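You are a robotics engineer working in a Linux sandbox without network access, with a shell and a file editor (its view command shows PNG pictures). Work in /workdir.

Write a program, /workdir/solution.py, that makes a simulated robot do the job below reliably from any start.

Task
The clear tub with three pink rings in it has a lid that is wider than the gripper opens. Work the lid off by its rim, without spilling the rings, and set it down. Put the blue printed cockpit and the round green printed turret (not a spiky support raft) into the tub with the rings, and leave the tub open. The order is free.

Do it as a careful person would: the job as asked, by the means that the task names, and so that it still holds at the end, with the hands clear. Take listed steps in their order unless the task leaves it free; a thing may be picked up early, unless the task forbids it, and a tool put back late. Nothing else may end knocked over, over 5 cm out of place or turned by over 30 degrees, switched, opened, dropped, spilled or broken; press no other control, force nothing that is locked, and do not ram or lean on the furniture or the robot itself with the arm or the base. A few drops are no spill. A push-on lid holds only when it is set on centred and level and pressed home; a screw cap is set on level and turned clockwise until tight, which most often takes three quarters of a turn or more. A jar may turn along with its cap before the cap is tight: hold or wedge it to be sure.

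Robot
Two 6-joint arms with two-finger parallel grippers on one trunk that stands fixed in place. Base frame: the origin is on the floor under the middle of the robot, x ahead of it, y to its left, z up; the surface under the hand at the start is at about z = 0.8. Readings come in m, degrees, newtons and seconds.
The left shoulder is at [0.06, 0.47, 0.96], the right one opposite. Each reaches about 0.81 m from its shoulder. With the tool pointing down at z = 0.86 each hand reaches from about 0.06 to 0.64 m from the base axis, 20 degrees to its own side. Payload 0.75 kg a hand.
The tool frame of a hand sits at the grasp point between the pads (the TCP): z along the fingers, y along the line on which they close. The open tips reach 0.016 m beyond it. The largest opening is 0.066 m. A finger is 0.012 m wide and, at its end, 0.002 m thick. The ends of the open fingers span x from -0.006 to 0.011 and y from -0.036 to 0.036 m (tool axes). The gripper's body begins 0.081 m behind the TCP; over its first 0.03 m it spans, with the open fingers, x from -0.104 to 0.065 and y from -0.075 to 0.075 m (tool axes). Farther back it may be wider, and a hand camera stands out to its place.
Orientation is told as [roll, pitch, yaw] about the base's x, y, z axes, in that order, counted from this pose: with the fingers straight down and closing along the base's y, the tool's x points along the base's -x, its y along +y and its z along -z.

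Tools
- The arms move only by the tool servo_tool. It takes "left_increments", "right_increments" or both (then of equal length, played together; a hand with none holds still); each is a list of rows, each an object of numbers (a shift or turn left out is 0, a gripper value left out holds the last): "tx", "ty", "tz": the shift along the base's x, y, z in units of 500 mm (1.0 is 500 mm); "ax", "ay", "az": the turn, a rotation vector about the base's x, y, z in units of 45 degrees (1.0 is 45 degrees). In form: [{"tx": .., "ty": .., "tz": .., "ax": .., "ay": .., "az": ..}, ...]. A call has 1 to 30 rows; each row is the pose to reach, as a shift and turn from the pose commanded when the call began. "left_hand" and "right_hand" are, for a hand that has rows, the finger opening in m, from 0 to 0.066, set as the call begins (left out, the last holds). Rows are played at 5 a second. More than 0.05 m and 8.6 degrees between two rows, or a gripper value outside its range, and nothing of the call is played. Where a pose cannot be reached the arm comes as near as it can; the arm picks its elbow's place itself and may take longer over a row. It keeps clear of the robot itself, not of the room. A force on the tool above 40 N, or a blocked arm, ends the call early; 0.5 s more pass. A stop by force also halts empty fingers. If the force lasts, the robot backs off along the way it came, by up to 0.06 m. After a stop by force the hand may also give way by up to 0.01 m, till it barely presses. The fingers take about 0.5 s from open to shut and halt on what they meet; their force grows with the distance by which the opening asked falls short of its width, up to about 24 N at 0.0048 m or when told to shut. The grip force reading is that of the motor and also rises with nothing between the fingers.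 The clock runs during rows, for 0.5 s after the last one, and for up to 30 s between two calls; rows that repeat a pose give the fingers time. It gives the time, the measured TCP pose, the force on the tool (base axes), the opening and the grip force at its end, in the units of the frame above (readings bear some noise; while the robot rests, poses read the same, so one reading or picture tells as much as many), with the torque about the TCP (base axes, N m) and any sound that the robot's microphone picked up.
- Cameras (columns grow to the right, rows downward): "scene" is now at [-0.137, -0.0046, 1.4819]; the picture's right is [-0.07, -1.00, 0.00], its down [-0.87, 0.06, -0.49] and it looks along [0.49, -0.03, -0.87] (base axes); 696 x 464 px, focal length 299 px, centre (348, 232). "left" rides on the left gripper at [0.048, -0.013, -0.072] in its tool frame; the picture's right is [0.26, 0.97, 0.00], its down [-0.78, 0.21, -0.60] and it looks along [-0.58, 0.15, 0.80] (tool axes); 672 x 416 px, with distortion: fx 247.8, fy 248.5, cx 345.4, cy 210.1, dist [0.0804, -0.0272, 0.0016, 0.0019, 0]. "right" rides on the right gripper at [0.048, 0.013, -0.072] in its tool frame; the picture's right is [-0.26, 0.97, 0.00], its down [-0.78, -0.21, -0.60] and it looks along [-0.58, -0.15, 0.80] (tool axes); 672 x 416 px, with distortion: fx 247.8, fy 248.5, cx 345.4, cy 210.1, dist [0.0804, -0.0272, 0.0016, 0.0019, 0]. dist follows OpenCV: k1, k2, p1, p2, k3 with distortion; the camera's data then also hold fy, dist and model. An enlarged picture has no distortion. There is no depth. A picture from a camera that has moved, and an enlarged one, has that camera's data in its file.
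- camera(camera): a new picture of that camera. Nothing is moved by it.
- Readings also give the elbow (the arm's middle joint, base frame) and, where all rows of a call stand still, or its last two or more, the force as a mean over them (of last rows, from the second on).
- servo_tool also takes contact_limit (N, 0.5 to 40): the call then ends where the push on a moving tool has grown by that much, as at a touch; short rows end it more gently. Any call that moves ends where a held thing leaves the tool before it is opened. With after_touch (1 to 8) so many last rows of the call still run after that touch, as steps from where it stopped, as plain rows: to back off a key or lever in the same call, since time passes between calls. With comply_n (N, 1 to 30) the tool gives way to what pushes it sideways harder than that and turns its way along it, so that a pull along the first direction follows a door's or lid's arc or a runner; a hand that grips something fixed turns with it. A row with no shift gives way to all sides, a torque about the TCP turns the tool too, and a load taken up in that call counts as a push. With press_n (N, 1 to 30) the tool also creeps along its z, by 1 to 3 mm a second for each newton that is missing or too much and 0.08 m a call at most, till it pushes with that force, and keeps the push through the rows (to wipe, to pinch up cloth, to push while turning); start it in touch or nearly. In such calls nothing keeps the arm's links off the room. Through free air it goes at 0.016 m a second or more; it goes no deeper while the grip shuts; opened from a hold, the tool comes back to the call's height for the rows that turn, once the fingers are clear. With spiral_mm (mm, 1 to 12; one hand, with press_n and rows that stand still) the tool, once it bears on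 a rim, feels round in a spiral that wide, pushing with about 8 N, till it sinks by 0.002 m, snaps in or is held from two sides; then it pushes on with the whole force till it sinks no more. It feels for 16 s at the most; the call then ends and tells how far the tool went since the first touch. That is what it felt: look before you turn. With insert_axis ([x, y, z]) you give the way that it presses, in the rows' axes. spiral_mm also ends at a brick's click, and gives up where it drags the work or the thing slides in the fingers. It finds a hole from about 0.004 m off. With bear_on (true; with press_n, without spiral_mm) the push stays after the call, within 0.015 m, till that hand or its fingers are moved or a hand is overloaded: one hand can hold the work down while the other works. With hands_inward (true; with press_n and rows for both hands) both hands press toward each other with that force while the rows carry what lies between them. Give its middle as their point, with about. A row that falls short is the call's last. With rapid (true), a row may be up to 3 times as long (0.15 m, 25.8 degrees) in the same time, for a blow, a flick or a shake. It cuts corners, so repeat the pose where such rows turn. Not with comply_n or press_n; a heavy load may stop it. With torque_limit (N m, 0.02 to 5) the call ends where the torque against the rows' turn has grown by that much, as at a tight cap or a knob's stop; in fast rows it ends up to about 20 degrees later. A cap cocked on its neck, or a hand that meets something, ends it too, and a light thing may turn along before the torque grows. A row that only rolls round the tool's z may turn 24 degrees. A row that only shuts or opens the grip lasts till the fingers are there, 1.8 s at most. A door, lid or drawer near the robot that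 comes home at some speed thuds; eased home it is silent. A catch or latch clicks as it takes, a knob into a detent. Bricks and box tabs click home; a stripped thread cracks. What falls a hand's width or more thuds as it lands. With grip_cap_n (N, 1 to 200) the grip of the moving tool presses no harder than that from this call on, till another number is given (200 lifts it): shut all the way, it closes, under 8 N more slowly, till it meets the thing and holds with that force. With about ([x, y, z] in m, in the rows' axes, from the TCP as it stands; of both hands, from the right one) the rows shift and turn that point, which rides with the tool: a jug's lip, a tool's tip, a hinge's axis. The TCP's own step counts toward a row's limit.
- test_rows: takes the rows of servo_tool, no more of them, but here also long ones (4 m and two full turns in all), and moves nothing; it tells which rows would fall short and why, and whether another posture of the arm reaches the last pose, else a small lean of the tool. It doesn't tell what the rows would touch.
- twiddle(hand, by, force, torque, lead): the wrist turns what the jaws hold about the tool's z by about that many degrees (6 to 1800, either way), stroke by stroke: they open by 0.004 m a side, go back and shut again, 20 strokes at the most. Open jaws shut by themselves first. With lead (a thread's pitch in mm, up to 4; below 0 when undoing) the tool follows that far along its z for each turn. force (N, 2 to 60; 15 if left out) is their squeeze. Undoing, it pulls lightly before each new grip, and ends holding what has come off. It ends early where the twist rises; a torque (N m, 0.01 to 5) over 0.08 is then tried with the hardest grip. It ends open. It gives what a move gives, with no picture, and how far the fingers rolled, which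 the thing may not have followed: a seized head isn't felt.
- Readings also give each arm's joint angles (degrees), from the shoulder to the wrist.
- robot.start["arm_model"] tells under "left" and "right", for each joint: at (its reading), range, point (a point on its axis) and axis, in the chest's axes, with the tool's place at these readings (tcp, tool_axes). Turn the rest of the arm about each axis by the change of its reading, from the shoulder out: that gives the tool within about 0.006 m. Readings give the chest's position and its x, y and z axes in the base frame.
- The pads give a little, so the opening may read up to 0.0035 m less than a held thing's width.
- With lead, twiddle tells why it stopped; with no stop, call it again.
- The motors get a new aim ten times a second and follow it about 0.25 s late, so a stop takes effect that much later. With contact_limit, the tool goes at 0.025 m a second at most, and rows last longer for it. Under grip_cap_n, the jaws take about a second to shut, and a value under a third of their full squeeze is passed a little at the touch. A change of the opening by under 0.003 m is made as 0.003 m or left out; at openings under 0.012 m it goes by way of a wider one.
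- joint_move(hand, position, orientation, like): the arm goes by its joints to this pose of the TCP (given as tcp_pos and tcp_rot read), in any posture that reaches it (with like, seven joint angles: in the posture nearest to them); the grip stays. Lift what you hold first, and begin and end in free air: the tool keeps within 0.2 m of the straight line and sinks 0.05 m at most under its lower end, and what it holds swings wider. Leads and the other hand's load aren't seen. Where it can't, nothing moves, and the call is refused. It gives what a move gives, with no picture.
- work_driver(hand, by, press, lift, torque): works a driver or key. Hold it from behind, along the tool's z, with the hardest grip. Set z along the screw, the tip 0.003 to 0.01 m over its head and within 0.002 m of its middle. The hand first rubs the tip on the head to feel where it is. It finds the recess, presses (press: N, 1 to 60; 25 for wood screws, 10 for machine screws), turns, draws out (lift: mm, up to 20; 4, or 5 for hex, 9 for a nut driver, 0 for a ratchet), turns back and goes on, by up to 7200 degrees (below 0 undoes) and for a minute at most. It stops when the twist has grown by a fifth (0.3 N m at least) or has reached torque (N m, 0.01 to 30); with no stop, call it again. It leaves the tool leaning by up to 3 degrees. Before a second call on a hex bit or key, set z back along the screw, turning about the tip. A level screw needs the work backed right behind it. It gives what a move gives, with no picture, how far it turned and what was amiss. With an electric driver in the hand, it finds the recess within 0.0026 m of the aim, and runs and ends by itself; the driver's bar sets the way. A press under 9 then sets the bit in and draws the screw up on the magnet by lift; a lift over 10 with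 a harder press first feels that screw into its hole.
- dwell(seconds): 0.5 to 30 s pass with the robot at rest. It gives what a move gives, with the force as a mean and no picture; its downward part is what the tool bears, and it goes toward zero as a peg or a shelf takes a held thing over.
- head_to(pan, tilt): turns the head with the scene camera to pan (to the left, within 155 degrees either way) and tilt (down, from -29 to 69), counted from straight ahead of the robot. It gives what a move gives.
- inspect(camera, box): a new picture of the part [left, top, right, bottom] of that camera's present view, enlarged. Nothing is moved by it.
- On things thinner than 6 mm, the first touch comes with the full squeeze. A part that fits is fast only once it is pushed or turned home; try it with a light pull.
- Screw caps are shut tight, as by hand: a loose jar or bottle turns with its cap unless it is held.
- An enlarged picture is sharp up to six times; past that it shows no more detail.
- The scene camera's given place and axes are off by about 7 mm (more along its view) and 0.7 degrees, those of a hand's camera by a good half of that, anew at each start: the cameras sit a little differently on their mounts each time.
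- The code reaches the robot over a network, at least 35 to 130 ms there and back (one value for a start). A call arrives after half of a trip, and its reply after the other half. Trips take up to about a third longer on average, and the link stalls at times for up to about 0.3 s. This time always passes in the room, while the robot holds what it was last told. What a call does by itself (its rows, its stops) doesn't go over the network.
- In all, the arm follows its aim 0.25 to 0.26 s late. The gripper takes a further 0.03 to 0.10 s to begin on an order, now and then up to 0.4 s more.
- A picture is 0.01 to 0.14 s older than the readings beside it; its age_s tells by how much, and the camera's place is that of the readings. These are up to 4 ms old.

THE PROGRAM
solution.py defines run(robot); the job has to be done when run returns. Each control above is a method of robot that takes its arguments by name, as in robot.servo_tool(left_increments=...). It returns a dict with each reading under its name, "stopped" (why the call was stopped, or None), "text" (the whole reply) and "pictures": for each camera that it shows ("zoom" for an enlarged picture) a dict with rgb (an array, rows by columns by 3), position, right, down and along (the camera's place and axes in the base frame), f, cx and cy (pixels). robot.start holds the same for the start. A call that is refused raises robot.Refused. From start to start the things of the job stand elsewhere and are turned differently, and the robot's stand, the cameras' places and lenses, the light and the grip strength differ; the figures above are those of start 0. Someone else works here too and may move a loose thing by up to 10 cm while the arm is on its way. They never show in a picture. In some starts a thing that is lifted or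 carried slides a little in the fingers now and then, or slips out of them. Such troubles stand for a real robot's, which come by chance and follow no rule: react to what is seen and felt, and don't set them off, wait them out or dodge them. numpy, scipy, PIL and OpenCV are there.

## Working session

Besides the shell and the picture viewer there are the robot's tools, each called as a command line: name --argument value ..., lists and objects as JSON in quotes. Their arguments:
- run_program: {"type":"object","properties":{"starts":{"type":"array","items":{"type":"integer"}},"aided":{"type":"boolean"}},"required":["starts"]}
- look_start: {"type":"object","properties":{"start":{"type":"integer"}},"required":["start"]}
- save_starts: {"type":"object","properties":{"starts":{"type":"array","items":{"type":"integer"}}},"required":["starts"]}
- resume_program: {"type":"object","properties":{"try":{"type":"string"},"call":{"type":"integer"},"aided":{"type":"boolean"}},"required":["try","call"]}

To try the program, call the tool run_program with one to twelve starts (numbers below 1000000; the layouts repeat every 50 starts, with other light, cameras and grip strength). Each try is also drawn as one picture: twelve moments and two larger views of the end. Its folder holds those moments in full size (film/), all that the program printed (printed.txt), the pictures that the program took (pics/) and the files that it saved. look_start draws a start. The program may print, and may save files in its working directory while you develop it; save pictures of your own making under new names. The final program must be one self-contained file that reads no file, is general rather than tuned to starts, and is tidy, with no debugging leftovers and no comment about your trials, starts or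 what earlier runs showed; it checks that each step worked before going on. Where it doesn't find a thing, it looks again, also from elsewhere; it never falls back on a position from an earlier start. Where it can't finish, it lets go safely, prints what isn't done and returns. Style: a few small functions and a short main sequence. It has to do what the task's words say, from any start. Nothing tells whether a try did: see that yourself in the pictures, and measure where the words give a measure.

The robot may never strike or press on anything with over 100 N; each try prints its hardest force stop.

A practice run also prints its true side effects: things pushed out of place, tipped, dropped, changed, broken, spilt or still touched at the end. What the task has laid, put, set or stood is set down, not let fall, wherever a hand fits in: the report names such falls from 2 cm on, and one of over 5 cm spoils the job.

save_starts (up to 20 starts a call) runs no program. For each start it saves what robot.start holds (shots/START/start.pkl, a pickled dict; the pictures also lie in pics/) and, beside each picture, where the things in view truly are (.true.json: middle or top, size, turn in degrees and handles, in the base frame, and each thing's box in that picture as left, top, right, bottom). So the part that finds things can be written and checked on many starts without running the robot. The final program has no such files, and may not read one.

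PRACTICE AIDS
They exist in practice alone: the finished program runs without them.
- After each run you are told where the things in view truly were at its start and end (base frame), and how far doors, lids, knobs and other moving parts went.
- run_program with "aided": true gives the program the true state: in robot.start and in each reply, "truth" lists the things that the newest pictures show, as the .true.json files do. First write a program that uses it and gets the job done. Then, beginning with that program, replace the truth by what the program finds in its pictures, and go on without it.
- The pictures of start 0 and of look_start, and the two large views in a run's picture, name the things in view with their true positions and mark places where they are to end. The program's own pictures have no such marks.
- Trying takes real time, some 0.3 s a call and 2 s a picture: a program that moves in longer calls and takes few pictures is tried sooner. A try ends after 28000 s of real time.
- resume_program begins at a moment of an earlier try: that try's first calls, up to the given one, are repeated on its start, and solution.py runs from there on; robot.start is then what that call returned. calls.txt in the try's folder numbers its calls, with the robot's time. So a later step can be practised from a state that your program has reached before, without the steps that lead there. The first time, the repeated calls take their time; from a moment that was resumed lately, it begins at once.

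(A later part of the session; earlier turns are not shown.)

```bash
cd /workdir && cat main.py
```

```text
"""Work the lid off the clear tub, set it down, and put the cockpit and the turret in."""
import itertools
import math
import re
from collections import namedtuple

import cv2
import numpy as np
from scipy.spatial.transform import Rotation

TABLE = 0.8
PIXEL = 0.001                       # metres per pixel of a plan view
UP = np.array([0.0, 0.0, 1.0])
TOOL_DOWN = np.diag([-1.0, 1.0, -1.0])
TIP = 0.016                         # the fingertips reach this far beyond the TCP
OPEN = 0.066
CLAMP = 16                          # newtons on the tub's wall while the lid is pried
SAG = 0.002                         # the fingertips hang about this much lower than they read
WRIST = 0.2                         # from the TCP to the wrist's centre
REACH, CHEST = 0.565, 0.265         # the wrist keeps within this of the shoulder, and this far ahead

# Half sizes in the tub's axes: x across it, away from the robot, and y along it, to the left.
LID, TUB = np.array([0.085, 0.1025]), np.array([0.077, 0.0945])
WALL = 0.091                        # the end walls, half-way up
RIM, LID_TOP = TABLE + 0.072, TABLE + 0.075
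# The bright lines of each: half sizes, corner radius and depth below the top.
LID_LINES = [(0.0835, 0.101, 0.018, 0), (0.0587, 0.0765, 0.006, 0)]
TUB_LINES = [(0.0795, 0.097, 0.016, 0.003), (0.064, 0.082, 0.008, 0.073)]

Part = namedtuple("Part", "name hue area compact width waist round")
PARTS = [Part("blue cockpit", 221, (0.0009, 0.0032), 0.3, 0.032, 0.011, False),
         Part("green turret", 156, (0.0007, 0.0021), 0.57, 0.038, 0.005, True)]
PINK = 351

Seen = namedtuple("Seen", "pos yaw score")
Grasp = namedtuple("Grasp", "score arm part pos rot")


class Unfinished(Exception):
    """The job cannot be carried on."""


# ---------------------------------------------------------------- geometry

def turn(axis, degrees):
    return Rotation.from_rotvec(np.radians(degrees) * np.asarray(axis, float)).as_matrix()


def bearing(vector):
    return math.degrees(math.atan2(vector[1], vector[0]))


def wrap(degrees, period=360):
    return (degrees + period / 2) % period - period / 2


def on_tub(tub, x, y, z):
    """The base-frame point at x, y in the tub's axes and at height z."""
    return np.append(tub.pos[:2], z) + turn(UP, tub.yaw) @ [x, y, 0]


def rounded_box(x, y, radius):
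    """Points along the outline of a box with the given half sizes."""
    angles = np.radians(np.arange(5, 360, 10))
    rays = np.column_stack([np.cos(angles), np.sin(angles)])
    return np.sign(rays) * [x - radius, y - radius] + radius * rays


# ---------------------------------------------------------------- arms

class Arm:
    def __init__(self, robot, side, sounds):
        self.robot, self.side, self.sounds = robot, side, sounds
        self.sign = 1 if side == "left" else -1
        self.shoulder = np.array([0.06, 0.47 * self.sign, 0.96])
        self.off, self.twist = np.zeros(3), 0.0     # where the level hand is seen and felt, less where it reads
        self.read(robot.start)

    def read(self, reply):
        self.pos = np.array(reply[self.side + "_tcp_pos"])
        self.rot = Rotation.from_euler("xyz", reply[self.side + "_tcp_rot"], degrees=True).as_matrix() @ TOOL_DOWN
        self.force = np.array(reply[self.side + "_contact_force"])
        self.width = reply[self.side + "_grip_width"]
        self.reply = reply  #DEV

    def shift(self, by=(0, 0, 0), swing=(0, 0, 0), step=0.035, swing_step=7.5, hold=0, grip=None, **options):
        """One straight move, by a shift in metres and a rotation vector in degrees."""
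        count = np.clip(math.ceil(max(np.linalg.norm(by) / step, np.linalg.norm(swing) / swing_step)), 1, 30 - hold)
        whole = np.append(np.divide(by, 0.5), np.divide(swing, 45))
        rows = [dict(zip(("tx", "ty", "tz", "ax", "ay", "az"), (whole * min(i + 1, count) / count).tolist()))
                for i in range(count + hold)]
        if grip is not None:
            options[self.side + "_hand"] = float(grip)
        reply = self.robot.servo_tool(**{self.side + "_increments": rows}, **options)
        self.read(reply)
        self.sounds += re.findall(r"pop|snap", " ".join(re.findall(r"heard:.*", reply["text"])))
        log(self, reply)  #DEV
        return reply

    def go(self, pos, rot=None, within=None, **options):
        """Move to a pose; with `within`, aim again until the soft joints have come that close."""
        rot = self.rot if rot is None else rot
        for _ in range(1 if within is None else 5):
            swing = Rotation.from_matrix(rot @ self.rot.T).as_rotvec(degrees=True)
            stopped = self.shift(pos - self.pos, swing, **options)["stopped"]
            if stopped or within is None or np.linalg.norm(pos - self.pos) < within:
                return not stopped
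        return np.linalg.norm(pos - self.pos) < 0.012

    def stride(self, pos, rot, length=0.012):
        """Move in short strides, aiming anew at each, so that the soft joints keep to the line."""
        for aim in np.linspace(self.pos, pos, 1 + math.ceil(np.linalg.norm(pos - self.pos) / length))[1:]:
            self.go(aim, rot)

    def touch(self, direction, rows=10, force=4):
        """Creep along a direction until the hand bears lightly on something."""
        self.shift(hold=rows, press_n=force, insert_axis=np.asarray(direction, float).tolist())

    def tip(self, finger=0):
        """The end of one finger (-1 or 1 along the tool's y), or the middle between both."""
        return self.pos + self.rot @ [0, finger * self.width / 2, TIP]

    def park(self):
        """Rise, then wait to the side, where the hand hides nothing on the bench."""
        place = np.array([0.28, 0.45 * self.sign, 1.06])
        if np.linalg.norm(self.pos - place) < 0.04:
            return
        if self.pos[2] < 0.96:
            self.go(np.append(self.pos[:2], 0.98))
        self.go(place, TOOL_DOWN, grip=OPEN)

    def roll(self, pos, rot):
        """How far the hand is turned about its fingers from the arm's own plane."""
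        return self.sign * wrap(bearing(-rot[:, 0]) - bearing(pos - self.shoulder))

    def reaches(self, pos, rot):
        wrist = pos - WRIST * rot[:, 2]
        return (np.linalg.norm((wrist - self.shoulder)[:2]) < REACH and wrist[0] > CHEST
                and -100 < self.roll(wrist, rot) < 145)

    def picture(self):
        return self.robot.camera(camera=self.side)["pictures"][self.side]


# ---------------------------------------------------------------- pictures

def project(picture, points):
    rays = np.asarray(points, float) - picture["position"]
    depth = np.maximum(rays @ picture["along"], 1e-3)
    a, b = rays @ picture["right"] / depth, rays @ picture["down"] / depth
    if picture.get("dist") is not None:
        k1, k2, p1, p2, k3 = picture["dist"]
        r2 = np.minimum(a * a + b * b, 3.0)
        radial = 1 + r2 * (k1 + r2 * (k2 + r2 * k3))
        a, b = (a * radial + 2 * p1 * a * b + p2 * (r2 + 2 * a * a),
                b * radial + p1 * (r2 + 2 * b * b) + 2 * p2 * a * b)
    return picture["cx"] + picture["f"] * a, picture["cy"] + picture.get("fy", picture["f"]) * b


def disc(radius):
    size = 2 * round(radius / PIXEL) + 1
    return cv2.getStructuringElement(cv2.MORPH_ELLIPSE, (size, size))


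class Plan:
    """A picture redrawn from straight above, true to scale at the height of `centre`.

    Rows run along the base's x and columns along its y. The bench is made white.
    """

    def __init__(self, picture, centre, half):
        self.centre, self.eye = np.asarray(centre), np.asarray(picture["position"])
        self.origin = self.centre[:2] - half
        shape = np.round(2 * np.ones(2) * half / PIXEL).astype(int)
        self.xy = self.origin + PIXEL * np.dstack(np.indices(shape))
        columns, rows = project(picture, np.dstack([self.xy, np.full(shape, centre[2])]))
        rgb = np.asarray(picture["rgb"], np.float32)
        grey = rgb.mean(2)
        low, high = np.percentile(grey, [55, 92])
        rgb = cv2.GaussianBlur(rgb / np.median(rgb[(grey >= low) & (grey <= high)], axis=0), (0, 0), 0.7)
        self.rgb = cv2.remap(rgb, columns.astype(np.float32), rows.astype(np.float32), cv2.INTER_LINEAR)
        self.hue, self.saturation, self.value = cv2.split(cv2.cvtColor(self.rgb, cv2.COLOR_RGB2HSV))

    def cells(self, points):
        cells = np.round((np.asarray(points)[..., :2] - self.origin) / PIXEL).astype(int)
        return np.clip(cells, 0, np.array(self.value.shape) - 1)

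    def coloured(self, hue, spread=16, saturation=(0.22, 0.72)):
        return ((np.abs(wrap(self.hue - hue)) < spread) & (self.value > 0.1)
                & (self.saturation > saturation[0]) & (self.saturation < saturation[1]))

    def blobs(self, mask, core=0.0):
        """The points of each patch of the mask, holes filled, less what is thinner than a disc of radius `core`."""
        solid = np.zeros(mask.shape, np.uint8)
        mask = cv2.morphologyEx(mask.astype(np.uint8), cv2.MORPH_CLOSE, disc(0.001))
        cv2.drawContours(solid, cv2.findContours(mask, cv2.RETR_EXTERNAL, cv2.CHAIN_APPROX_SIMPLE)[0], -1, 1, -1)
        count, labels = cv2.connectedComponents(cv2.morphologyEx(solid, cv2.MORPH_OPEN, disc(core)))
        return [self.xy[labels == i] for i in range(1, count)]


def fit_lines(plan, lines, yaws):
    """Where the bright lines of a clear box lie best. The score is the share of them that shows."""
    ridges = cv2.morphologyEx(plan.rgb.min(2), cv2.MORPH_TOPHAT, np.ones((9, 9), np.uint8))
    ridges = np.clip((ridges - np.median(ridges)) / 0.06, 0, 1).astype(np.float32)
    eye, middle = plan.eye - plan.centre, 160

    def fit(yaw, scale=1.0):
        stencil = np.zeros((2 * middle + 1,) * 2, np.float32)
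        for *size, depth in lines:
            outline = scale * rounded_box(*size) @ turn(UP, yaw)[:2, :2].T
            outline += (eye[:2] - outline) * depth / (eye[2] + depth)
            cv2.polylines(stencil, [np.round(outline[:, ::-1] / PIXEL + middle).astype(np.int32)], True, 1.0)
        stencil /= stencil.sum()
        stencil = cv2.GaussianBlur(stencil, (0, 0), 1.2) - cv2.GaussianBlur(stencil, (0, 0), 7)
        scores = cv2.filter2D(ridges, -1, stencil, borderType=cv2.BORDER_CONSTANT)
        cell = np.unravel_index(scores.argmax(), scores.shape)
        return Seen(np.append(plan.xy[cell], plan.centre[2]), yaw, scores[cell])

    rough = max(map(fit, yaws), key=lambda seen: seen.score)
    return max((fit(rough.yaw + more, scale) for more in np.arange(-2, 2.1, 0.5) for scale in (0.98, 1, 1.02)),
               key=lambda seen: seen.score)


def spot_part(picture, part, near, within):
    """The bulkiest patch of the part's colour, size and shape within some metres of a point."""
    plan, found = Plan(picture, near, within + 0.035), []
    for points in plan.blobs(plan.coloured(part.hue), 0.009):
        mask = np.zeros(plan.value.shape, np.uint8)
        mask[tuple(plan.cells(points).T)] = 1
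        radius = PIXEL * cv2.distanceTransform(np.pad(mask, 1), cv2.DIST_L2, 5).max()
        area = len(points) * PIXEL ** 2
        print("      blob", part.name[:4], (points.mean(0) - near[:2]).round(3), len(points), round(float(radius), 4), round(float(np.pi * radius ** 2 / area), 2))  #DEV
        if (part.area[0] < area < part.area[1] and np.pi * radius ** 2 > part.compact * area
                and np.linalg.norm(points.mean(0) - near[:2]) < within):
            points = max(plan.blobs(mask, 0.7 * radius), key=len)
            pos = np.append(points.mean(0), near[2])
            slant = (pos - plan.eye)[:2] / (plan.eye - pos)[2]
            spread = np.cov(points.T) - 0.0065 ** 2 * np.outer(slant, slant)    # its height stretches it
            found.append(Seen(pos, bearing(np.linalg.eigh(spread)[1][:, 1]), radius))
    return max(found, key=lambda seen: seen.score, default=None)


class Eyes:
    """The head camera."""

    def __init__(self, robot):
        self.robot = robot
        self.look(0)

    def look(self, pan=None):
        if pan is not None:
            self.robot.head_to(pan=pan, tilt=53)
        self.view = self.robot.camera(camera="scene")["pictures"]["scene"]

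    def bench(self):
        return Plan(self.view, [0.42, 0, TABLE + 0.012], np.array([0.32, 0.72]))

    def zoom(self, centre, half):
        """An enlarged picture of what lies within `half` metres of a point."""
        corners = np.asarray(centre) + half * np.array([[1, 1, 0], [1, -1, 0], [-1, 1, 0], [-1, -1, 0]])
        columns, rows = project(self.view, corners)
        height, width = self.view["rgb"].shape[:2]
        size = np.clip(max(np.ptp(columns) / width, np.ptp(rows) / height), 1 / 6, 1) * np.array([width, height])
        middle = np.array([columns.min() + columns.max(), rows.min() + rows.max()]) / 2
        corner = np.clip(middle - size / 2, 0, [width, height] - size)
        box = [int(v) for v in (*corner, *(corner + size))]
        reply = self.robot.inspect(camera="scene", box=box)
        truth(reply)  #DEV
        return reply["pictures"]["zoom"]

    def search(self, find, what):
        """Run a finder on a fresh picture, turning the head to other sides until it succeeds."""
        for pan in (None, 20, -20, 0):
            self.look(pan)
            found = find(self)
            if found is not None:
                return found
        raise Unfinished(f"I cannot see the {what}")


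# ---------------------------------------------------------------- finding things

def fit_tub(picture, near, lines):
    return fit_lines(Plan(picture, np.append(near[:2], RIM + 0.002), 0.2), lines, np.arange(-44, 45, 4))


def find_tub(eyes, lines):
    """The outline, of the lid or of the open tub, that goes round the pink rings."""
    bench = eyes.bench()
    pink = bench.coloured(PINK, 10, (0.18, 0.66)) & (bench.value > 0.5)
    density = cv2.blur(pink.astype(np.float32), (121, 121))
    rings = bench.xy[np.unravel_index(cv2.GaussianBlur(density, (0, 0), 20).argmax(), density.shape)]
    tub = fit_tub(eyes.zoom(np.append(rings, RIM), 0.17), rings, lines)
    print("   tub", tub)  #DEV
    return tub if tub.score > 0.2 and np.linalg.norm(tub.pos[:2] - rings) < 0.09 else None


def find_part(eyes, part):
    """Take a close look at each patch of the part's colour; the bulkiest that passes is the part."""
    bench = eyes.bench()
    places = [np.append(b.mean(0), TABLE + part.waist) for b in bench.blobs(bench.coloured(part.hue), 0.006)
              if len(b) * PIXEL ** 2 < 2 * part.area[1]]
    found = [spot_part(eyes.zoom(place, 0.07), part, place, 0.04) for place in places]
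    print("   part", part.name, found)  #DEV
    return max(filter(None, found), key=lambda seen: seen.score, default=None)


def in_tub(eyes, tub):
    """The parts that lie in the open tub, each with its place."""
    floor = np.append(tub.pos[:2], TABLE + 0.018)
    plan = Plan(eyes.zoom(floor, 0.14), floor, 0.14)
    inside = (np.abs((plan.xy - floor[:2]) @ turn(UP, tub.yaw)[:2, :2]) < TUB).all(2)
< truncated lines 314-347 >
...(mask, cv2.DIST_L2, 5))

    def others(self, part, pos):
        """The things other than the part that lies at pos."""
        own = self.plan.coloured(part.hue) & (np.linalg.norm(self.plan.xy - pos[:2], axis=2) < 0.038)
        return self.things & (cv2.dilate(own.astype(np.uint8), disc(0.008)) == 0)

    def layers(self, part, pos):
        """Distance maps with their heights. Whatever is bulky and stands behind the part counts as tall."""
        low = self.others(part, pos)
        joined = cv2.morphologyEx(low.astype(np.uint8), cv2.MORPH_CLOSE, disc(0.005))
        tall = cv2.dilate(cv2.erode(joined, np.ones((81, 81), np.uint8)), np.ones((57, 57), np.uint8))
        tall &= self.plan.xy[..., 0] > pos[0]
        return [(self.distance(low), 0.032), (self.distance(self.tub), 0.075), (self.distance(tall), 0.15)]

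    def clearance(self, layers, points):
        rows, columns = self.plan.cells(points).T
        return min(np.maximum(away[rows, columns], points[:, 2] - TABLE - height).min() for away, height in layers)


# ---------------------------------------------------------------- the lid

def side_pose(tub, arm, gap, toe=0, height=0.036):
    """The pose of an open hand that points at its end wall from `gap` away, jaws level.

    The left hand faces the wall with both fingertips; the right one leads with its far fingertip by `toe` degrees.
    """
    dip, lead = (38, 0) if arm.side == "left" else (30, -OPEN / 2)
    rot = turn(UP, tub.yaw - 90 * arm.sign + toe - arm.twist) @ turn([0, 1, 0], dip - 90) @ TOOL_DOWN
    return on_tub(tub, 0.017, arm.sign * (WALL + gap), TABLE + height) - arm.off - rot @ [0, lead, TIP], rot


def calibrate(picture, arm):
    """Compare the readings of a hand that rests on the lid with where its fingertips are. False if they don't show."""
    tips = find_fingertips(picture, arm)
    if tips is None:
        return False
    corner = 0.006 * arm.rot[:, 0]
    arm.off = np.append(np.mean(tips, 0) - (arm.tip() - corner)[:2], LID_TOP - (arm.tip() + corner)[2])
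    arm.twist = wrap(bearing(tips[1] - tips[0]) - bearing(arm.rot[:, 1]))
    print("   CAL", arm.side, arm.off.round(4), round(arm.twist, 1), round(np.linalg.norm(tips[1] - tips[0]) - arm.width, 4))  #DEV
    return True


def stays(eyes, tub):
    now = fit_tub(eyes.zoom(tub.pos, 0.17), tub.pos, LID_LINES)
    print("   now", now)  #DEV
    return now.score > 0.2 and np.linalg.norm(now.pos - tub.pos) < 0.008 and abs(now.yaw - tub.yaw) < 3


def feel_lid(eyes, left, right):
    """Find the closed tub and rest both hands on its lid, to learn how far off their readings are."""
    for _ in range(5):
        left.park()
        right.park()
        tub = eyes.search(lambda e: find_tub(e, LID_LINES), "closed tub")
        for arm, opening in ((left, 0.056), (right, OPEN)):
            arm.go(*side_pose(tub, arm, 0.02, height=0.17), grip=opening)
            arm.go(*side_pose(tub, arm, 0.0, height=0.135))
        if not stays(eyes, tub):
            continue
        for arm in (left, right):
            arm.stride(*side_pose(tub, arm, -0.02, height=0.105), 0.02)
            arm.touch(-UP, 14)
        picture = eyes.zoom(tub.pos, 0.15)
        if calibrate(picture, left) and calibrate(picture, right) and stays(eyes, tub):
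            return tub
    raise Unfinished("I cannot get my hands onto the lid")


def flank(arm, tub):
    """Take a hand from the top of the lid down beside the end wall."""
    for gap, height in ((0.0, 0.11), (0.075, 0.11), (0.075, 0.06)):
        arm.go(*side_pose(tub, arm, gap, height=height))


def lid_loose(arm):
    """The lid pops as it comes loose, and snaps if it takes again."""
    return arm.sounds[-1:] == ["pop"]


def squeeze(right, tub, swing=(0, 0, 0)):
    """Keep the right hand's far fingertip pressed on the wall while the hand turns about it."""
    along = turn(UP, tub.yaw)[:, 1]
    right.shift(along * np.clip(0.0006 * (CLAMP + 2 + right.force @ along), -0.003, 0.004), swing,
                swing_step=2, about=(right.tip(-1) - right.pos).tolist())
    return -right.force @ along


def clamp(eyes, right, tub, toe):
    """Push the tub against the left fingertips with one of the right ones. Returns the tub as it then stands."""
    right.stride(*side_pose(tub, right, 0.028, toe))
    right.stride(*side_pose(tub, right, 0.012, toe))
    right.touch(turn(UP, tub.yaw)[:, 1], 12)
    for _ in range(10):
        if lid_loose(right) or squeeze(right, tub) > CLAMP:
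            break
    tub = fit_tub(eyes.zoom(tub.pos, 0.17), tub.pos, LID_LINES)
    print("   clamped", tub)  #DEV
    return tub


def pry(right, tub, toe):
    """Roll the right hand about its far fingertip, which holds the wall down, so that the near one lifts the rim."""
    squeeze(right, tub, Rotation.from_matrix(side_pose(tub, right, 0, toe)[1] @ right.rot.T).as_rotvec(degrees=True))
    for _ in range(10):
        if lid_loose(right) or (right.tip(1) + right.off)[2] > RIM - 0.004:
            return
        squeeze(right, tub, 3.5 * turn(UP, tub.yaw)[:, 1])
        print("   A", (right.tip(-1) + right.off).round(4), "B", (right.tip(1) + right.off).round(4))  #DEV


def back_off(arm, tub):
    arm.shift(arm.sign * 0.045 * turn(UP, tub.yaw)[:, 1], step=0.012)


def pinch_pose(right, tub, x, y, z, dip):
    """The right hand's pose, jaws upright, with a rim at x, y, z deep between its fingers."""
    rot = turn(UP, tub.yaw - right.twist) @ turn([1, 0, 0], 90 - dip) @ TOOL_DOWN
    return on_tub(tub, x, y, z) - right.off - 0.008 * rot[:, 2], rot


def pinch_rim(left, right, tub):
    """Slide the jaws over the rim while the left hand backs the tub. True when they hold the rim."""
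    along = turn(UP, tub.yaw)[:, 1]
    pos, rot = pinch_pose(right, tub, 0, -LID[1] - 0.022, RIM + 0.002, 20)
    right.go(pos - 0.025 * along + 0.01 * UP, rot, grip=0.046)
    right.stride(pos, rot)
    right.stride(pos + 0.028 * along, rot, 0.01)
    right.touch(along, 8, 6)
    back_off(left, tub)
    left.park()
    right.shift(grip=0.0, hold=3)
    return right.width > 0.006


def set_lid_down(right, tub, place):
    """Lift the lid clear and lay it at a place in the tub's axes: far edge first, then the pinched one."""
    x, y = place[0], place[1] - LID[1]
    for pose in ((0, -WALL, RIM + 0.04, 14), (0, -WALL, RIM + 0.07, 8),
                 (x, y + 0.008, RIM + 0.065, 8), (x, y + 0.014, TABLE + 0.085, 20),
                 (x, y + 0.005, TABLE + 0.05, 30), (x, y, TABLE + 0.022, 38)):
        right.go(*pinch_pose(right, tub, *pose), step=0.015, swing_step=3)
        if right.width < 0.005:
            return False
    right.shift(grip=0.024, hold=2)
    peek(right, tub)  #DEV
    right.shift(0.012 * UP - 0.04 * turn(UP, tub.yaw)[:, 1], step=0.008)
    return True


def lid_place(clutter, tub):
    """The nearest bare stretch of bench to the right of the tub, in the tub's axes."""
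    away = clutter.distance(clutter.things)
    grid = np.array(list(itertools.product(np.linspace(-1, 1, 15), repeat=2))) * LID

    def merit(place):
        points = tub.pos[:2] + (grid + place) @ turn(UP, tub.yaw)[:2, :2].T
        return min(away[tuple(clutter.plan.cells(points).T)].min(), 0.03) - 0.05 * np.linalg.norm(place)

    return max(itertools.product(np.arange(-0.12, 0.121, 0.01), np.arange(-0.23, -0.301, -0.01)), key=merit)


def open_tub(eyes, left, right):
    left.park()
    right.park()
    tub = eyes.search(lambda e: find_tub(e, LID_LINES), "closed tub")
    place = lid_place(Clutter(eyes, tub), tub)
    print("   lid place", place)  #DEV
    tub = feel_lid(eyes, left, right)
    flank(left, tub)
    flank(right, tub)
    left.stride(*side_pose(tub, left, 0.025))
    left.stride(*side_pose(tub, left, -0.003))
    for toe in (4.5, 1.5, 7.5, -1.5):
        tub = clamp(eyes, right, tub, toe)
        pry(right, tub, toe)
        print("   popped", lid_loose(right), "toe", toe, "A", (right.tip(-1) + right.off).round(4), "B", (right.tip(1) + right.off).round(4))  #DEV
        right.shift(swing=-8 * turn(UP, tub.yaw)[:, 1], about=(right.tip(-1) - right.pos).tolist())
        back_off(right, tub)
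        if not lid_loose(right):
            right.go(*side_pose(tub, right, 0.05, toe))
            continue
        tub = fit_tub(eyes.zoom(tub.pos, 0.17), tub.pos, LID_LINES)
        if pinch_rim(left, right, tub) and set_lid_down(right, tub, place):
            return
        raise Unfinished("lost the lid")
    raise Unfinished("the lid did not come off")


# ---------------------------------------------------------------- the parts

def hand_points(opening):
    """Points on the outside of the open hand, in the tool's axes."""
    half = [(x * (0.007 + 0.3 * back), opening / 2 + 0.003 + 0.28 * back, TIP - back)
            for back in np.arange(0, 0.09, 0.01) for x in (-1, 1)]
    half += [(x, y, -0.08) for x, y in ((-0.104, 0), (-0.104, 0.045), (-0.07, 0.06), (-0.03, 0.075),
                                        (0.03, 0.075), (0.065, 0.035))] + [(0.06, 0.025, -0.06)]
    return np.vstack([half, np.multiply(half, [1, -1, 1])])


def opening(part):
    return part.width + 0.024


def best_grasp(clutter, arms, part, seen):
    """The hand and attitude with most room round it; upright, level jaws and the right hand are preferred."""
    layers, body = clutter.layers(part, seen.pos), hand_points(opening(part))
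    pos = np.append(seen.pos[:2], TABLE + TIP)
    yaws = range(0, 360, 15) if part.round else (seen.yaw, seen.yaw + 180)
    leans = [(0, np.eye(3))] + [(lean, turn(turn(UP, side)[:, 0], lean))
                                for side in range(0, 360, 45) for lean in range(5, 41, 5)]
    grasps = []
    for arm, upright, (lean, tilt) in itertools.product(arms, [turn(UP, yaw) @ TOOL_DOWN for yaw in yaws], leans):
        rot = tilt @ upright
        if arm.reaches(pos, rot):
            room = min(clutter.clearance(layers, pos + body @ rot.T), 0.02)
            cost = (0.0003 * lean + 0.03 * abs(rot[2, 1]) + 0.00001 * abs(arm.roll(pos, rot))
                    + 0.012 * (arm.side == "left"))
            grasps.append(Grasp(room - cost, arm, part, pos, rot))
    if not grasps:
        raise Unfinished(f"the {part.name} is out of reach")
    return max(grasps, key=lambda grasp: grasp.score)


def pick(grasp):
    """Home in on the part with the hand's camera, feel for the bench and grip. True when it is held."""
    arm, part, pos, rot = grasp[1:]
    arm.go(pos + 0.13 * UP, rot, grip=opening(part))
    for back in (0.08, 0.045):
        arm.go(pos + SAG * UP - back * rot[:, 2], rot, within=0.004)
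        seen = spot_part(arm.picture(), part, np.append(pos[:2], TABLE + part.waist + SAG), 0.05)
        print("   hand sees", seen, None if seen is None else (seen.pos - pos).round(4))  #DEV
        if seen is None:
            return False
        pos = np.append(seen.pos[:2], pos[2])
        if not part.round:
            rot = turn(UP, wrap(seen.yaw + 90 - bearing(rot[:, 1]), 180)) @ rot
    arm.go(pos + SAG * UP - 0.04 * rot[:, 2], rot, within=0.003)
    arm.go(pos + SAG * UP - 0.015 * rot[:, 2], rot, step=0.01)
    arm.go(pos + SAG * UP - 0.008 * rot[:, 2], rot)
    arm.touch(-UP, 8)
    print("   touch", arm.side, (arm.pos - pos).round(4), min(arm.tip(-1)[2], arm.tip(1)[2]) - TABLE)  #DEV
    arm.shift(0.007 * UP)
    arm.shift(grip=0.0, hold=2)
    print("   width", arm.width); peek(arm, 0)  #DEV
    return abs(arm.width - part.width) < 0.012


def put(grasp, place, yaw, lift):
    """Carry the held part at a height, lower it until it bears, and let go. False if it got lost."""
    arm = grasp.arm
    held, level, place = arm.width, arm.pos[2], place + arm.pos - grasp.pos
    rot = upright(arm, place, yaw)
    route = ((arm.pos + lift * UP, arm.rot, None), (np.append(place[:2], level + lift), rot, 0.004),
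             (np.append(place[:2], level + 0.045), rot, 0.004), (np.append(place[:2], level + 0.018), rot, None))
    for pos, attitude, within in route:
        arm.go(pos, attitude, within, step=0.02, swing_step=6)
        if arm.width < held / 2:
            return False
    arm.touch(-UP, 10)
    print("   put", arm.side, (arm.pos - np.append(place[:2], level)).round(4))  #DEV
    peek(arm, 0)  #DEV
    arm.shift(0.005 * UP, grip=min(arm.width + 0.016, 0.066), hold=2)
    arm.shift(0.1 * UP, step=0.02)
    return True


def upright(arm, place, yaw):
    """Fingers straight down, at the yaw or its opposite, whichever turns the wrist less."""
    return min((turn(UP, yaw + flip) @ TOOL_DOWN for flip in (0, 180)),
               key=lambda rot: abs(arm.roll(place, rot) - arm.roll(arm.pos, arm.rot) / 2))


def relay_place(clutter, arms, grasp):
    """A bare place that both hands reach."""
    plan = clutter.plan
    room = np.minimum(clutter.distance(clutter.others(grasp.part, grasp.pos)) + 0.025, clutter.distance(clutter.tub))
    left, right = (np.linalg.norm(plan.xy - arm.shoulder[:2], axis=2) for arm in arms)
    merit = 2 * np.minimum(room, 0.075) - right - 9 * np.maximum(left - REACH + 0.02, 0) - (plan.xy[..., 0] < 0.28)
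    return np.append(plan.xy[np.unravel_index(merit.argmax(), merit.shape)], 0)


def tub_place(tub, taken):
    """A free place on the tub's floor behind the rings."""
    places = [on_tub(tub, 0.024, y, 0) for y in (-0.028, 0.028)]
    return max(places, key=lambda p: min((np.linalg.norm(p[:2] - xy) for xy in taken), default=0))


def load_tub(eyes, left, right):
    """Move one part a round: into the tub with the right hand, or within its reach with the left."""
    for _ in range(8):
        left.park()
        right.park()
        tub = eyes.search(lambda e: find_tub(e, TUB_LINES), "open tub")
        loaded = in_tub(eyes, tub)
        if len(loaded) == len(PARTS):
            return
        clutter = Clutter(eyes, tub)
        grasp = max((best_grasp(clutter, (left, right), part, eyes.search(lambda e: find_part(e, part), part.name))
                     for part in PARTS if part not in loaded), key=lambda grasp: grasp.score)
        print("   GRASP", grasp.arm.side, grasp.part.name, round(grasp.score, 4), grasp.pos.round(3), grasp.rot[:, 2].round(2), bearing(-grasp.rot[:, 0]))  #DEV
        if not pick(grasp):
            grasp.arm.shift(grip=opening(grasp.part), hold=2)
        elif grasp.arm is right:
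            put(grasp, tub_place(tub, loaded.values()), tub.yaw, 0.095)
        else:
            put(grasp, relay_place(clutter, (left, right), grasp), 90, 0.05)
    raise Unfinished("the parts are not both in the tub")


def run(robot):
    sounds = []
    left, right = Arm(robot, "left", sounds), Arm(robot, "right", sounds)
    try:
        eyes = Eyes(robot)
        open_tub(eyes, left, right)
        load_tub(eyes, left, right)
        DEV["eyes"] = eyes  #DEV
        print("Done: the lid is off, and the cockpit and the turret are in the tub.")
    except (Unfinished, robot.Refused) as trouble:
        print("Not done:", trouble)
        left.park()
        right.park()
```

```bash
cd /workdir && cat dev.py mk.sh show.sh sum.sh; ls runs | tail -30
```

```text
DEV = {"last": {}}
def log(arm, r):
    s = arm.side
    ex = [l for l in r["text"].split("\n") if not l.startswith(("left_", "right_", "chest", "head", "time")) and "joints allow" not in l and "stops so far" not in l]
    print("#", s[0], r["time"], r[s + "_tcp_pos"], r[s + "_tcp_rot"], "F", r[s + "_contact_force"], "w", r[s + "_grip_width"], r[s + "_grasp_force"], "J", [round(j) for j in r[s + "_joint angles"]])
    for l in ex: print("   >>", r["time"], l[:230])
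def truth(r):
    out = []
    for t in r.get("truth", []):
        if t["name"] in ("print tub", "print tub lid", "printed turret", "printed cockpit"):
            key = (t["name"], round(t["size"][0], 3)); val = (t["centre"], t["yaw"], t.get("tilt"))
            if DEV["last"].get(key) != val: out.append((t["name"][-7:], *val))
            DEV["last"][key] = val
    if out: print("      TRUE", out)
def peek(arm, tub):
    if "truth" in arm.robot.start:
        r = arm.robot.camera(camera="scene"); truth(r)
import builtins
def print(*a):
    with open("log.txt", "a") as f: builtins.print(*a, file=f)
    if str(a[0]).startswith(("Done", "Not done")): builtins.print(*a)
cat /workdir/main.py /workdir/dev.py > /workdir/solution.py
for d in "$@"; do echo "== $d"; grep -v "^#" /workdir/runs/$d/log.txt | sed 's/array(//g; s/np.float[0-9]*(//g; s/Seen(pos=//g; s/  */ /g' | sed -E 's/([0-9]\.[0-9]{4})[0-9]+/\1/g' | cut -c1-${W:-220}; done
for d in "$@"; do ./show.sh $d | grep -v "^ A \|lid place\|^ tips\|^ now\|^ part\|^ tub\|^ blob\|^ TRUE\|^ clamped\|^ in tub" | sed -E 's/hand sees \[.*\]\), yaw=([-0-9]*).*\) \[(.*) [-0-9.]* *\]/sees(\2)/; s/touch [a-z]* \[.*\] /t=/; s/width /w=/; s/GRASP ([lr])[a-z]* [a-z]* ([a-z]{3})[a-z]*/\n  G \1 \2/; s/ 0.816\]/]/; s/popped (True|False) toe ([-0-9.]*) A.* ([0-9.]*) *\]$/pop \1 \2 z=\3/; s/put [a-z]* /put/; s/ >> [0-9.]* heard: / /; s/CAL ([lr])[a-z]*/\1/' | cut -c1-150 | tr '\n' '|' | sed 's/|  G/\n  G/g; s/| */ /g; s/ \+/ /g'; echo; done
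012_start8
012_start9
013_start0
013_start9
014_start0
015_start0
015_start4
015_start7
015_start9
016_start0
016_start4
016_start7
016_start9
017_start0
017_start4
017_start7
017_start9
018_start0
019_start0
019_start1
019_start10
019_start11
019_start13
019_start2
019_start3
019_start4
019_start5
019_start6
019_start7
019_start8
```

```bash
cd /workdir && sed -n 305,350p main.py
```

```text
    return max(filter(None, found), key=lambda seen: seen.score, default=None)


def in_tub(eyes, tub):
    """The parts that lie in the open tub, each with its place."""
    floor = np.append(tub.pos[:2], TABLE + 0.018)
    plan = Plan(eyes.zoom(floor, 0.14), floor, 0.14)
    inside = (np.abs((plan.xy - floor[:2]) @ turn(UP, tub.yaw)[:2, :2]) < TUB).all(2)
    patches = {part: plan.xy[plan.coloured(part.hue, saturation=(0.15, 0.72)) & inside] for part in PARTS}
    print("   in tub", [len(p) for p in patches.values()])  #DEV
    return {part: points.mean(0) for part, points in patches.items() if len(points) * PIXEL ** 2 > 0.0004}


def find_fingertips(picture, arm):
    """The upper corners of the two fingertips that rest on the lid, in the order of the tool's y."""
    plan = Plan(picture, np.append(arm.tip()[:2], LID_TOP + 0.01), np.array([0.07, 0.05]))
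    dark = (plan.value < 0.45) & (plan.saturation < 0.35) & (plan.value > 0)
    across, ahead = arm.rot[:2, 1], np.cross(arm.rot[:, 1], UP)[:2]
    points, tips = np.vstack([np.empty((0, 2))] + [b for b in plan.blobs(dark) if len(b) > 80]), []
    while len(points) and len(tips) < 2:
        foremost = points[(points @ ahead).argmax()]
        near = np.abs((points - foremost) @ across) < 0.6 * arm.width
        tips.append(points[near & ((foremost - points) @ ahead < 0.0015)].mean(0))
        points = points[~near]
    print("   tips", tips)  #DEV
    if len(tips) == 2 and abs(np.linalg.norm(tips[1] - tips[0]) - arm.width) < 0.014:
        return sorted(tips, key=lambda tip: tip @ across)
    return None


class Clutter:
    """What stands on the bench, as distance maps for low things, for the tub and for tall things."""

    def __init__(self, eyes, tub):
        self.plan = plan = eyes.bench()
        self.things = (plan.saturation > 0.25) | (plan.value < 0.55)
        self.tub = (np.abs((plan.xy - tub.pos[:2]) @ turn(UP, tub.yaw)[:2, :2]) < TUB).all(2)

    def distance(self, mask):
        """The signed distance from the mask, in metres."""
        mask = mask.astype(np.uint8)
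        return PIXEL * (cv2.distanceTransform(1 - mask, cv2.DIST_L2, 5) - cv2.distanceTransform(mask, cv2.DIST_L2, 5))

    def others(self, part, pos):
        """The things other than the part that lies at pos."""
        own = self.plan.coloured(part.hue) & (np.linalg.norm(self.plan.xy - pos[:2], axis=2) < 0.038)
```

```bash
cd /workdir && ./sum.sh 019_start0 019_start1 019_start5 019_start8 019_start13
```

```text
== 019_start0 l [-0.0211 0.0162 -0.0097] -6.4 0.0033 r [-0.0135 0.0149 -0.0123] 3.3 0.0043 pop pop True 4.5 z=0.8581 
 G l tur 0.0079 [0.394 0.231] [ 0. 0. -1.] -30.0000 sees( 0.0026 -0.0341 -0.009) sees(-0.0042 0.0046 -0.009) t=0.0023 w=0.0357 put[ 0.0003 -0.0012 -0.0016] 
 G l tur 0.0077 [0.281 0.08] [ 0. 0. -1.] -90.0000 sees(-0.0046 -0.031 -0.009) sees(-0.002 0.0049 -0.009) t=0.0011 w=0.0357 put[ 0.0002 -0.001 0.0001] 
 G l tur 0.008 [0.276 0.086] [ 0. 0. -1.] -59.9999 sees(-0.0062 -0.0332 -0.009) sees(-0.0014 0.0056 -0.009) t=0.0020 w=0.036 put[ 0.0011 -0.0027 0.0066] 
 G l tur 0.0077 [0.277 0.079] [ 0. 0. -1.] -90.0000 sees(-0.0048 -0.0299 -0.009) sees(-0.0012 0.0048 -0.009) t=0.0010 w=0.0357 put[ 0.0008 -0.0028 -0.0004] 
 G l tur 0.0077 [0.278 0.085] [ 0. 0. -1.] -90.0000 sees(-0.0049 -0.0307 -0.009) sees(-0.0015 0.0052 -0.009) t=0.0011 w=0.0357 put[ 0.0011 -0.001 0.0035] 
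 G l tur 0.008 [0.277 0.087] [ 0. 0. -1.] -59.9999 sees(-0.0054 -0.0317 -0.009) sees(-0.002 0.0052 -0.009) t=0.0022 w=0.0363 put[ 0.0017 -0.0027 0.0058] 
 G l tur 0.0077 [0.279 0.085] [ 0. 0. -1.] -90.0000 sees(-0.0041 -0.031 -0.009) sees(-0.0023 0.0054 -0.009) t=0.0006 w=0.0363 put[ 0.0018 -0.0015 0.0004] 
 G l tur 0.0078 [0.277 0.086] [ 0. 0. -1.] -59.9999 sees(-0.0054 -0.0319 -0.009) sees(-0.0019 0.0049 -0.009) t=0.0018 w=0.036 put[-0.0003 -0.0015 0.0019] Not done: the parts are not both in the tub 
== 019_start1 l [-0.0071 0.0138 -0.0056] 2.9 0.0019 r [-0.0116 0.0058 -0.0025] -0.4 0.0004 pop pop True 4.5 z=0.8533 
 G l coc 0.0079 [0.318 0.097] [ 0. 0. -1.] -44.5519 sees( 0.0096 0.0054 -0.003) sees( 0.0003 -0.0014 -0.003) t=0.0021 w=0.0312 put[-0.0001 -0.0015 0.0058] 
 G r coc 0.0167 [ 0.274 -0.027] [-0. -0.17 -0.98] 90.5262 sees( 0.0094 -0.0077 -0.003) sees( 0. 0.0007 -0.003) t=0.0010 w=0.031 put[0.0019 0.0024 0.005 ] 
 G r tur 0.0109 [0.413 0.083] [ 0.35 0.35 -0.87] 45.0 hand sees None None 
 G r tur 0.0109 [0.414 0.083] [ 0.35 0.35 -0.87] 45.0 hand sees None None 
 G r tur 0.0109 [0.413 0.083] [ 0.35 0.35 -0.87] 45.0 hand sees None None 
 G r tur 0.0109 [0.413 0.083] [ 0.35 0.35 -0.87] 45.0 hand sees None None 
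 G r tur 0.0109 [0.414 0.083] [ 0.35 0.35 -0.87] 45.0 hand sees None None 
 G r tur 0.0109 [0.414 0.083] [ 0.35 0.35 -0.87] 45.0 hand sees None None Not done: the parts are not both in the tub 
== 019_start5 l [-0.0051 0.0078 -0.0009] -0.9 0.0006 r [-0.0213 0.0044 -0.0076] 3.0 0.001 pop pop True 4.5 z= 
 G r coc 0.0196 [ 0.359 -0.006] [ 0. 0. -1.] 98.1148 sees(-0.0001 -0.0025 -0.003) sees( 0.0014 -0.0023 -0.003) t=0.0010 w=0.032 put[0.0035 0.0013 0.003 ] 
 G r tur 0.0093 [0.394 0.112] [ 0.41 0.41 -0.82] 45.0000 hand sees None None 
 G r tur 0.0093 [0.394 0.112] [ 0.41 0.41 -0.82] 45.0000 hand sees None None 
 G r tur 0.0093 [0.395 0.112] [ 0.41 0.41 -0.82] 45.0000 hand sees None None 
 G r tur 0.0093 [0.395 0.112] [ 0.41 0.41 -0.82] 45.0000 hand sees None None 
 G r tur 0.0093 [0.394 0.112] [ 0.41 0.41 -0.82] 45.0000 hand sees None None 
 G r tur 0.0093 [0.394 0.112] [ 0.41 0.41 -0.82] 45.0000 hand sees None None 
 G r tur 0.0093 [0.394 0.112] [ 0.41 0.41 -0.82] 45.0000 hand sees None None Not done: the parts are not both in the tub 
== 019_start8 l [-0.0008 0.0078 -0.0048] -1.5 0.0021 r [-0.0329 0.0003 -0.0196] 7.9 0.0019 pop pop True 4.5 z=0.8495 
 G l coc 0.0072 [0.345 0.166] [ 0. 0. -1.] -123.7506 sees( 0.009 -0.0069 -0.003) sees(-0.0015 0.001 -0.003) t=0.0018 w=0.031 put[ 0.0007 -0.0014 0.0017] 
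 G r coc 0.0127 [ 0.295 -0.023] [ 0. 0. -1.] 91.2617 sees(-0.0085 0.0047 -0.003) sees( 0.0045 -0.0028 -0.003) t=0.0066 w=0.031 put[0.0027 0.0011 0.0019] 
 G l tur -0.0355 [0.559 0.012] [ 0.41 -0.41 -0.82] -45.0000 hand sees None None 
 G l tur -0.0345 [0.559 0.013] [ 0.41 -0.41 -0.82] -45.0000 hand sees None None 
 G l tur -0.0345 [0.559 0.012] [ 0.41 -0.41 -0.82] -45.0000 hand sees None None 
 G l tur -0.0355 [0.559 0.012] [ 0.41 -0.41 -0.82] -45.0000 hand sees None None 
 G l tur -0.0345 [0.559 0.013] [ 0.41 -0.41 -0.82] -45.0000 hand sees None None 
 G l tur -0.0355 [0.559 0.013] [ 0.41 -0.41 -0.82] -45.0000 hand sees None None Not done: the parts are not both in the tub 
== 019_start13 l [0.0207 0.0073 0.0074] 3.8 0.0006 r [-0.016 0.0044 -0.0191] 8.5 0.0068 pop pop True 4.5 z=0.8539 Not done: the green turret is out of reach 
```

```bash
cd /workdir && ls runs/019_start1 runs/019_start1/pics | head -100; grep -n "blob" runs/019_start1/log.txt | tail -12; grep -n "blob" runs/019_start5/log.txt | tail -6;  grep -n "blob" runs/019_start8/log.txt | tail -6; cat mont.py t5.py | head -50
```

```text
runs/019_start1:
calls.txt
film
film.png
log.txt
pics
printed.txt
solution.py

runs/019_start1/pics:
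000_left.json
000_left.png
000_right.json
000_right.png
000_scene.json
000_scene.png
002_scene.json
002_scene.png
006_scene.json
006_scene.png
007_zoom.json
007_zoom.png
008_scene.json
008_scene.png
009_zoom.json
009_zoom.png
016_zoom.json
016_zoom.png
025_zoom.json
025_zoom.png
026_zoom.json
026_zoom.png
056_zoom.json
056_zoom.png
067_zoom.json
067_zoom.png
092_scene.json
092_scene.png
097_scene.json
097_scene.png
098_zoom.json
098_zoom.png
099_zoom.json
099_zoom.png
100_scene.json
100_scene.png
101_zoom.json
101_zoom.png
102_scene.json
102_scene.png
103_zoom.json
103_zoom.png
104_zoom.json
104_zoom.png
108_left.json
108_left.png
111_left.json
111_left.png
119_scene.json
119_scene.png
127_scene.json
127_scene.png
133_scene.json
133_scene.png
134_zoom.json
134_zoom.png
135_zoom.json
135_zoom.png
136_scene.json
136_scene.png
137_zoom.json
137_zoom.png
138_scene.json
138_scene.png
139_zoom.json
139_zoom.png
140_zoom.json
140_zoom.png
143_right.json
143_right.png
150_right.json
150_right.png
161_scene.json
161_scene.png
170_scene.json
170_scene.png
175_scene.json
175_scene.png
176_zoom.json
176_zoom.png
177_zoom.json
177_zoom.png
178_scene.json
178_scene.png
179_zoom.json
179_zoom.png
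180_zoom.json
180_zoom.png
184_right.json
184_right.png
246:      blob gree [ 0.004 -0.001] 1426 0.018 0.71
247:      blob gree [0.059 0.027] 1302 0.014 0.47
248:      blob gree [-0.051 -0.028] 1451 0.0186 0.75
249:      blob gree [0.004 0.   ] 1321 0.0142 0.48
255:      blob gree [ 0.012 -0.004] 1885 0.0184 0.56
256:      blob gree [0.066 0.019] 1394 0.0142 0.45
263:      blob gree [ 0.004 -0.001] 1429 0.0186 0.76
264:      blob gree [0.059 0.027] 1301 0.0142 0.49
265:      blob gree [-0.051 -0.028] 1451 0.0186 0.75
266:      blob gree [ 0.004 -0.   ] 1304 0.014 0.47
272:      blob gree [ 0.012 -0.004] 1888 0.0184 0.56
273:      blob gree [0.066 0.02 ] 1412 0.0142 0.45
202:      blob gree [ 0.004 -0.001] 1335 0.0176 0.73
203:      blob gree [ 0.005 -0.001] 1306 0.014 0.47
209:      blob gree [-0.001  0.001] 1610 0.0168 0.55
216:      blob gree [ 0.004 -0.001] 1361 0.0176 0.71
217:      blob gree [ 0.004 -0.001] 1287 0.0138 0.46
223:      blob gree [-0.001  0.001] 1595 0.0166 0.54
237:      blob gree [ 0.006 -0.001] 1573 0.019 0.72
243:      blob gree [ 0.015 -0.021] 2391 0.02 0.52
250:      blob gree [ 0.005 -0.   ] 1362 0.0146 0.49
251:      blob gree [-0.03  0.07] 186 0.0058 0.57
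252:      blob gree [ 0.006 -0.001] 1572 0.0192 0.74
258:      blob gree [ 0.014 -0.021] 2380 0.0202 0.54
import sys
from PIL import Image, ImageDraw
out=sys.argv[1]; cols=int(sys.argv[2]); sc=float(sys.argv[3]); fs=sys.argv[4:]
ims=[Image.open(f).convert('RGB') for f in fs]
ims=[i.resize((int(i.width*sc),int(i.height*sc)),Image.LANCZOS) for i in ims]
w=max(i.width for i in ims); h=max(i.height for i in ims)
W=Image.new('RGB',(w*cols,h*((len(ims)+cols-1)//cols)))
for k,i in enumerate(ims):
    ImageDraw.Draw(i).text((3,3),fs[k].replace('runs/','').replace('/pics',''),fill=(255,255,0))
    W.paste(i,((k%cols)*w,(k//cols)*h))
W.save(out)
import json, glob, numpy as np, cv2, main as m
from PIL import Image
def load(f):
    d=json.load(open(f[:-4]+'.json')); d={k:(np.array(v) if isinstance(v,list) else v) for k,v in d.items()}; d['rgb']=np.array(Image.open(f).convert('RGB')); return d
if __name__=='__main__':
    cases=[('016_start0',(0.333-0.004,-0.111+0.018)),('016_start4',(0.382,-0.112)),('015_start9',(0.392,-0.151)),('015_start7',(0.382,-0.176))]
    rows=[]
    for z in (0.873,0.803):
        row=[]
        for r,c in cases:
            pic=load(sorted(glob.glob(f'runs/{r}/pics/*zoom.png'))[-1])
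            p=m.Plan(pic,np.array([*c,z]),0.14)
            rid=cv2.morphologyEx(p.rgb.min(2), cv2.MORPH_TOPHAT, np.ones((9, 9), np.uint8)); rid=np.clip((rid-np.median(rid))/0.06,0,1)
            row.append(rid[::-1,::-1])
            px=rid[:,110:170].mean(1); py=rid[130:190].mean(0)
            from scipy.signal import find_peaks
            print(r,z,'x',[(i-140,round(float(px[i]),2)) for i in find_peaks(px,0.25)[0].tolist()],'y',[(i-140,round(float(py[i]),2)) for i in find_peaks(py,0.25)[0].tolist()])
        rows.append(np.hstack(row))
    cv2.imwrite('/tmp/m.png',cv2.resize(np.vstack(rows)*255,None,fx=1.3,fy=1.3))
```

```bash
cd /workdir && python mont.py /tmp/m.png 2 1 runs/019_start1/pics/184_right.png $(ls runs/019_start5/pics/*_right.png | tail -1) $(ls runs/019_start8/pics/*_left.png | tail -1) runs/019_start1/pics/111_left.png
```

```text
(no output)
```

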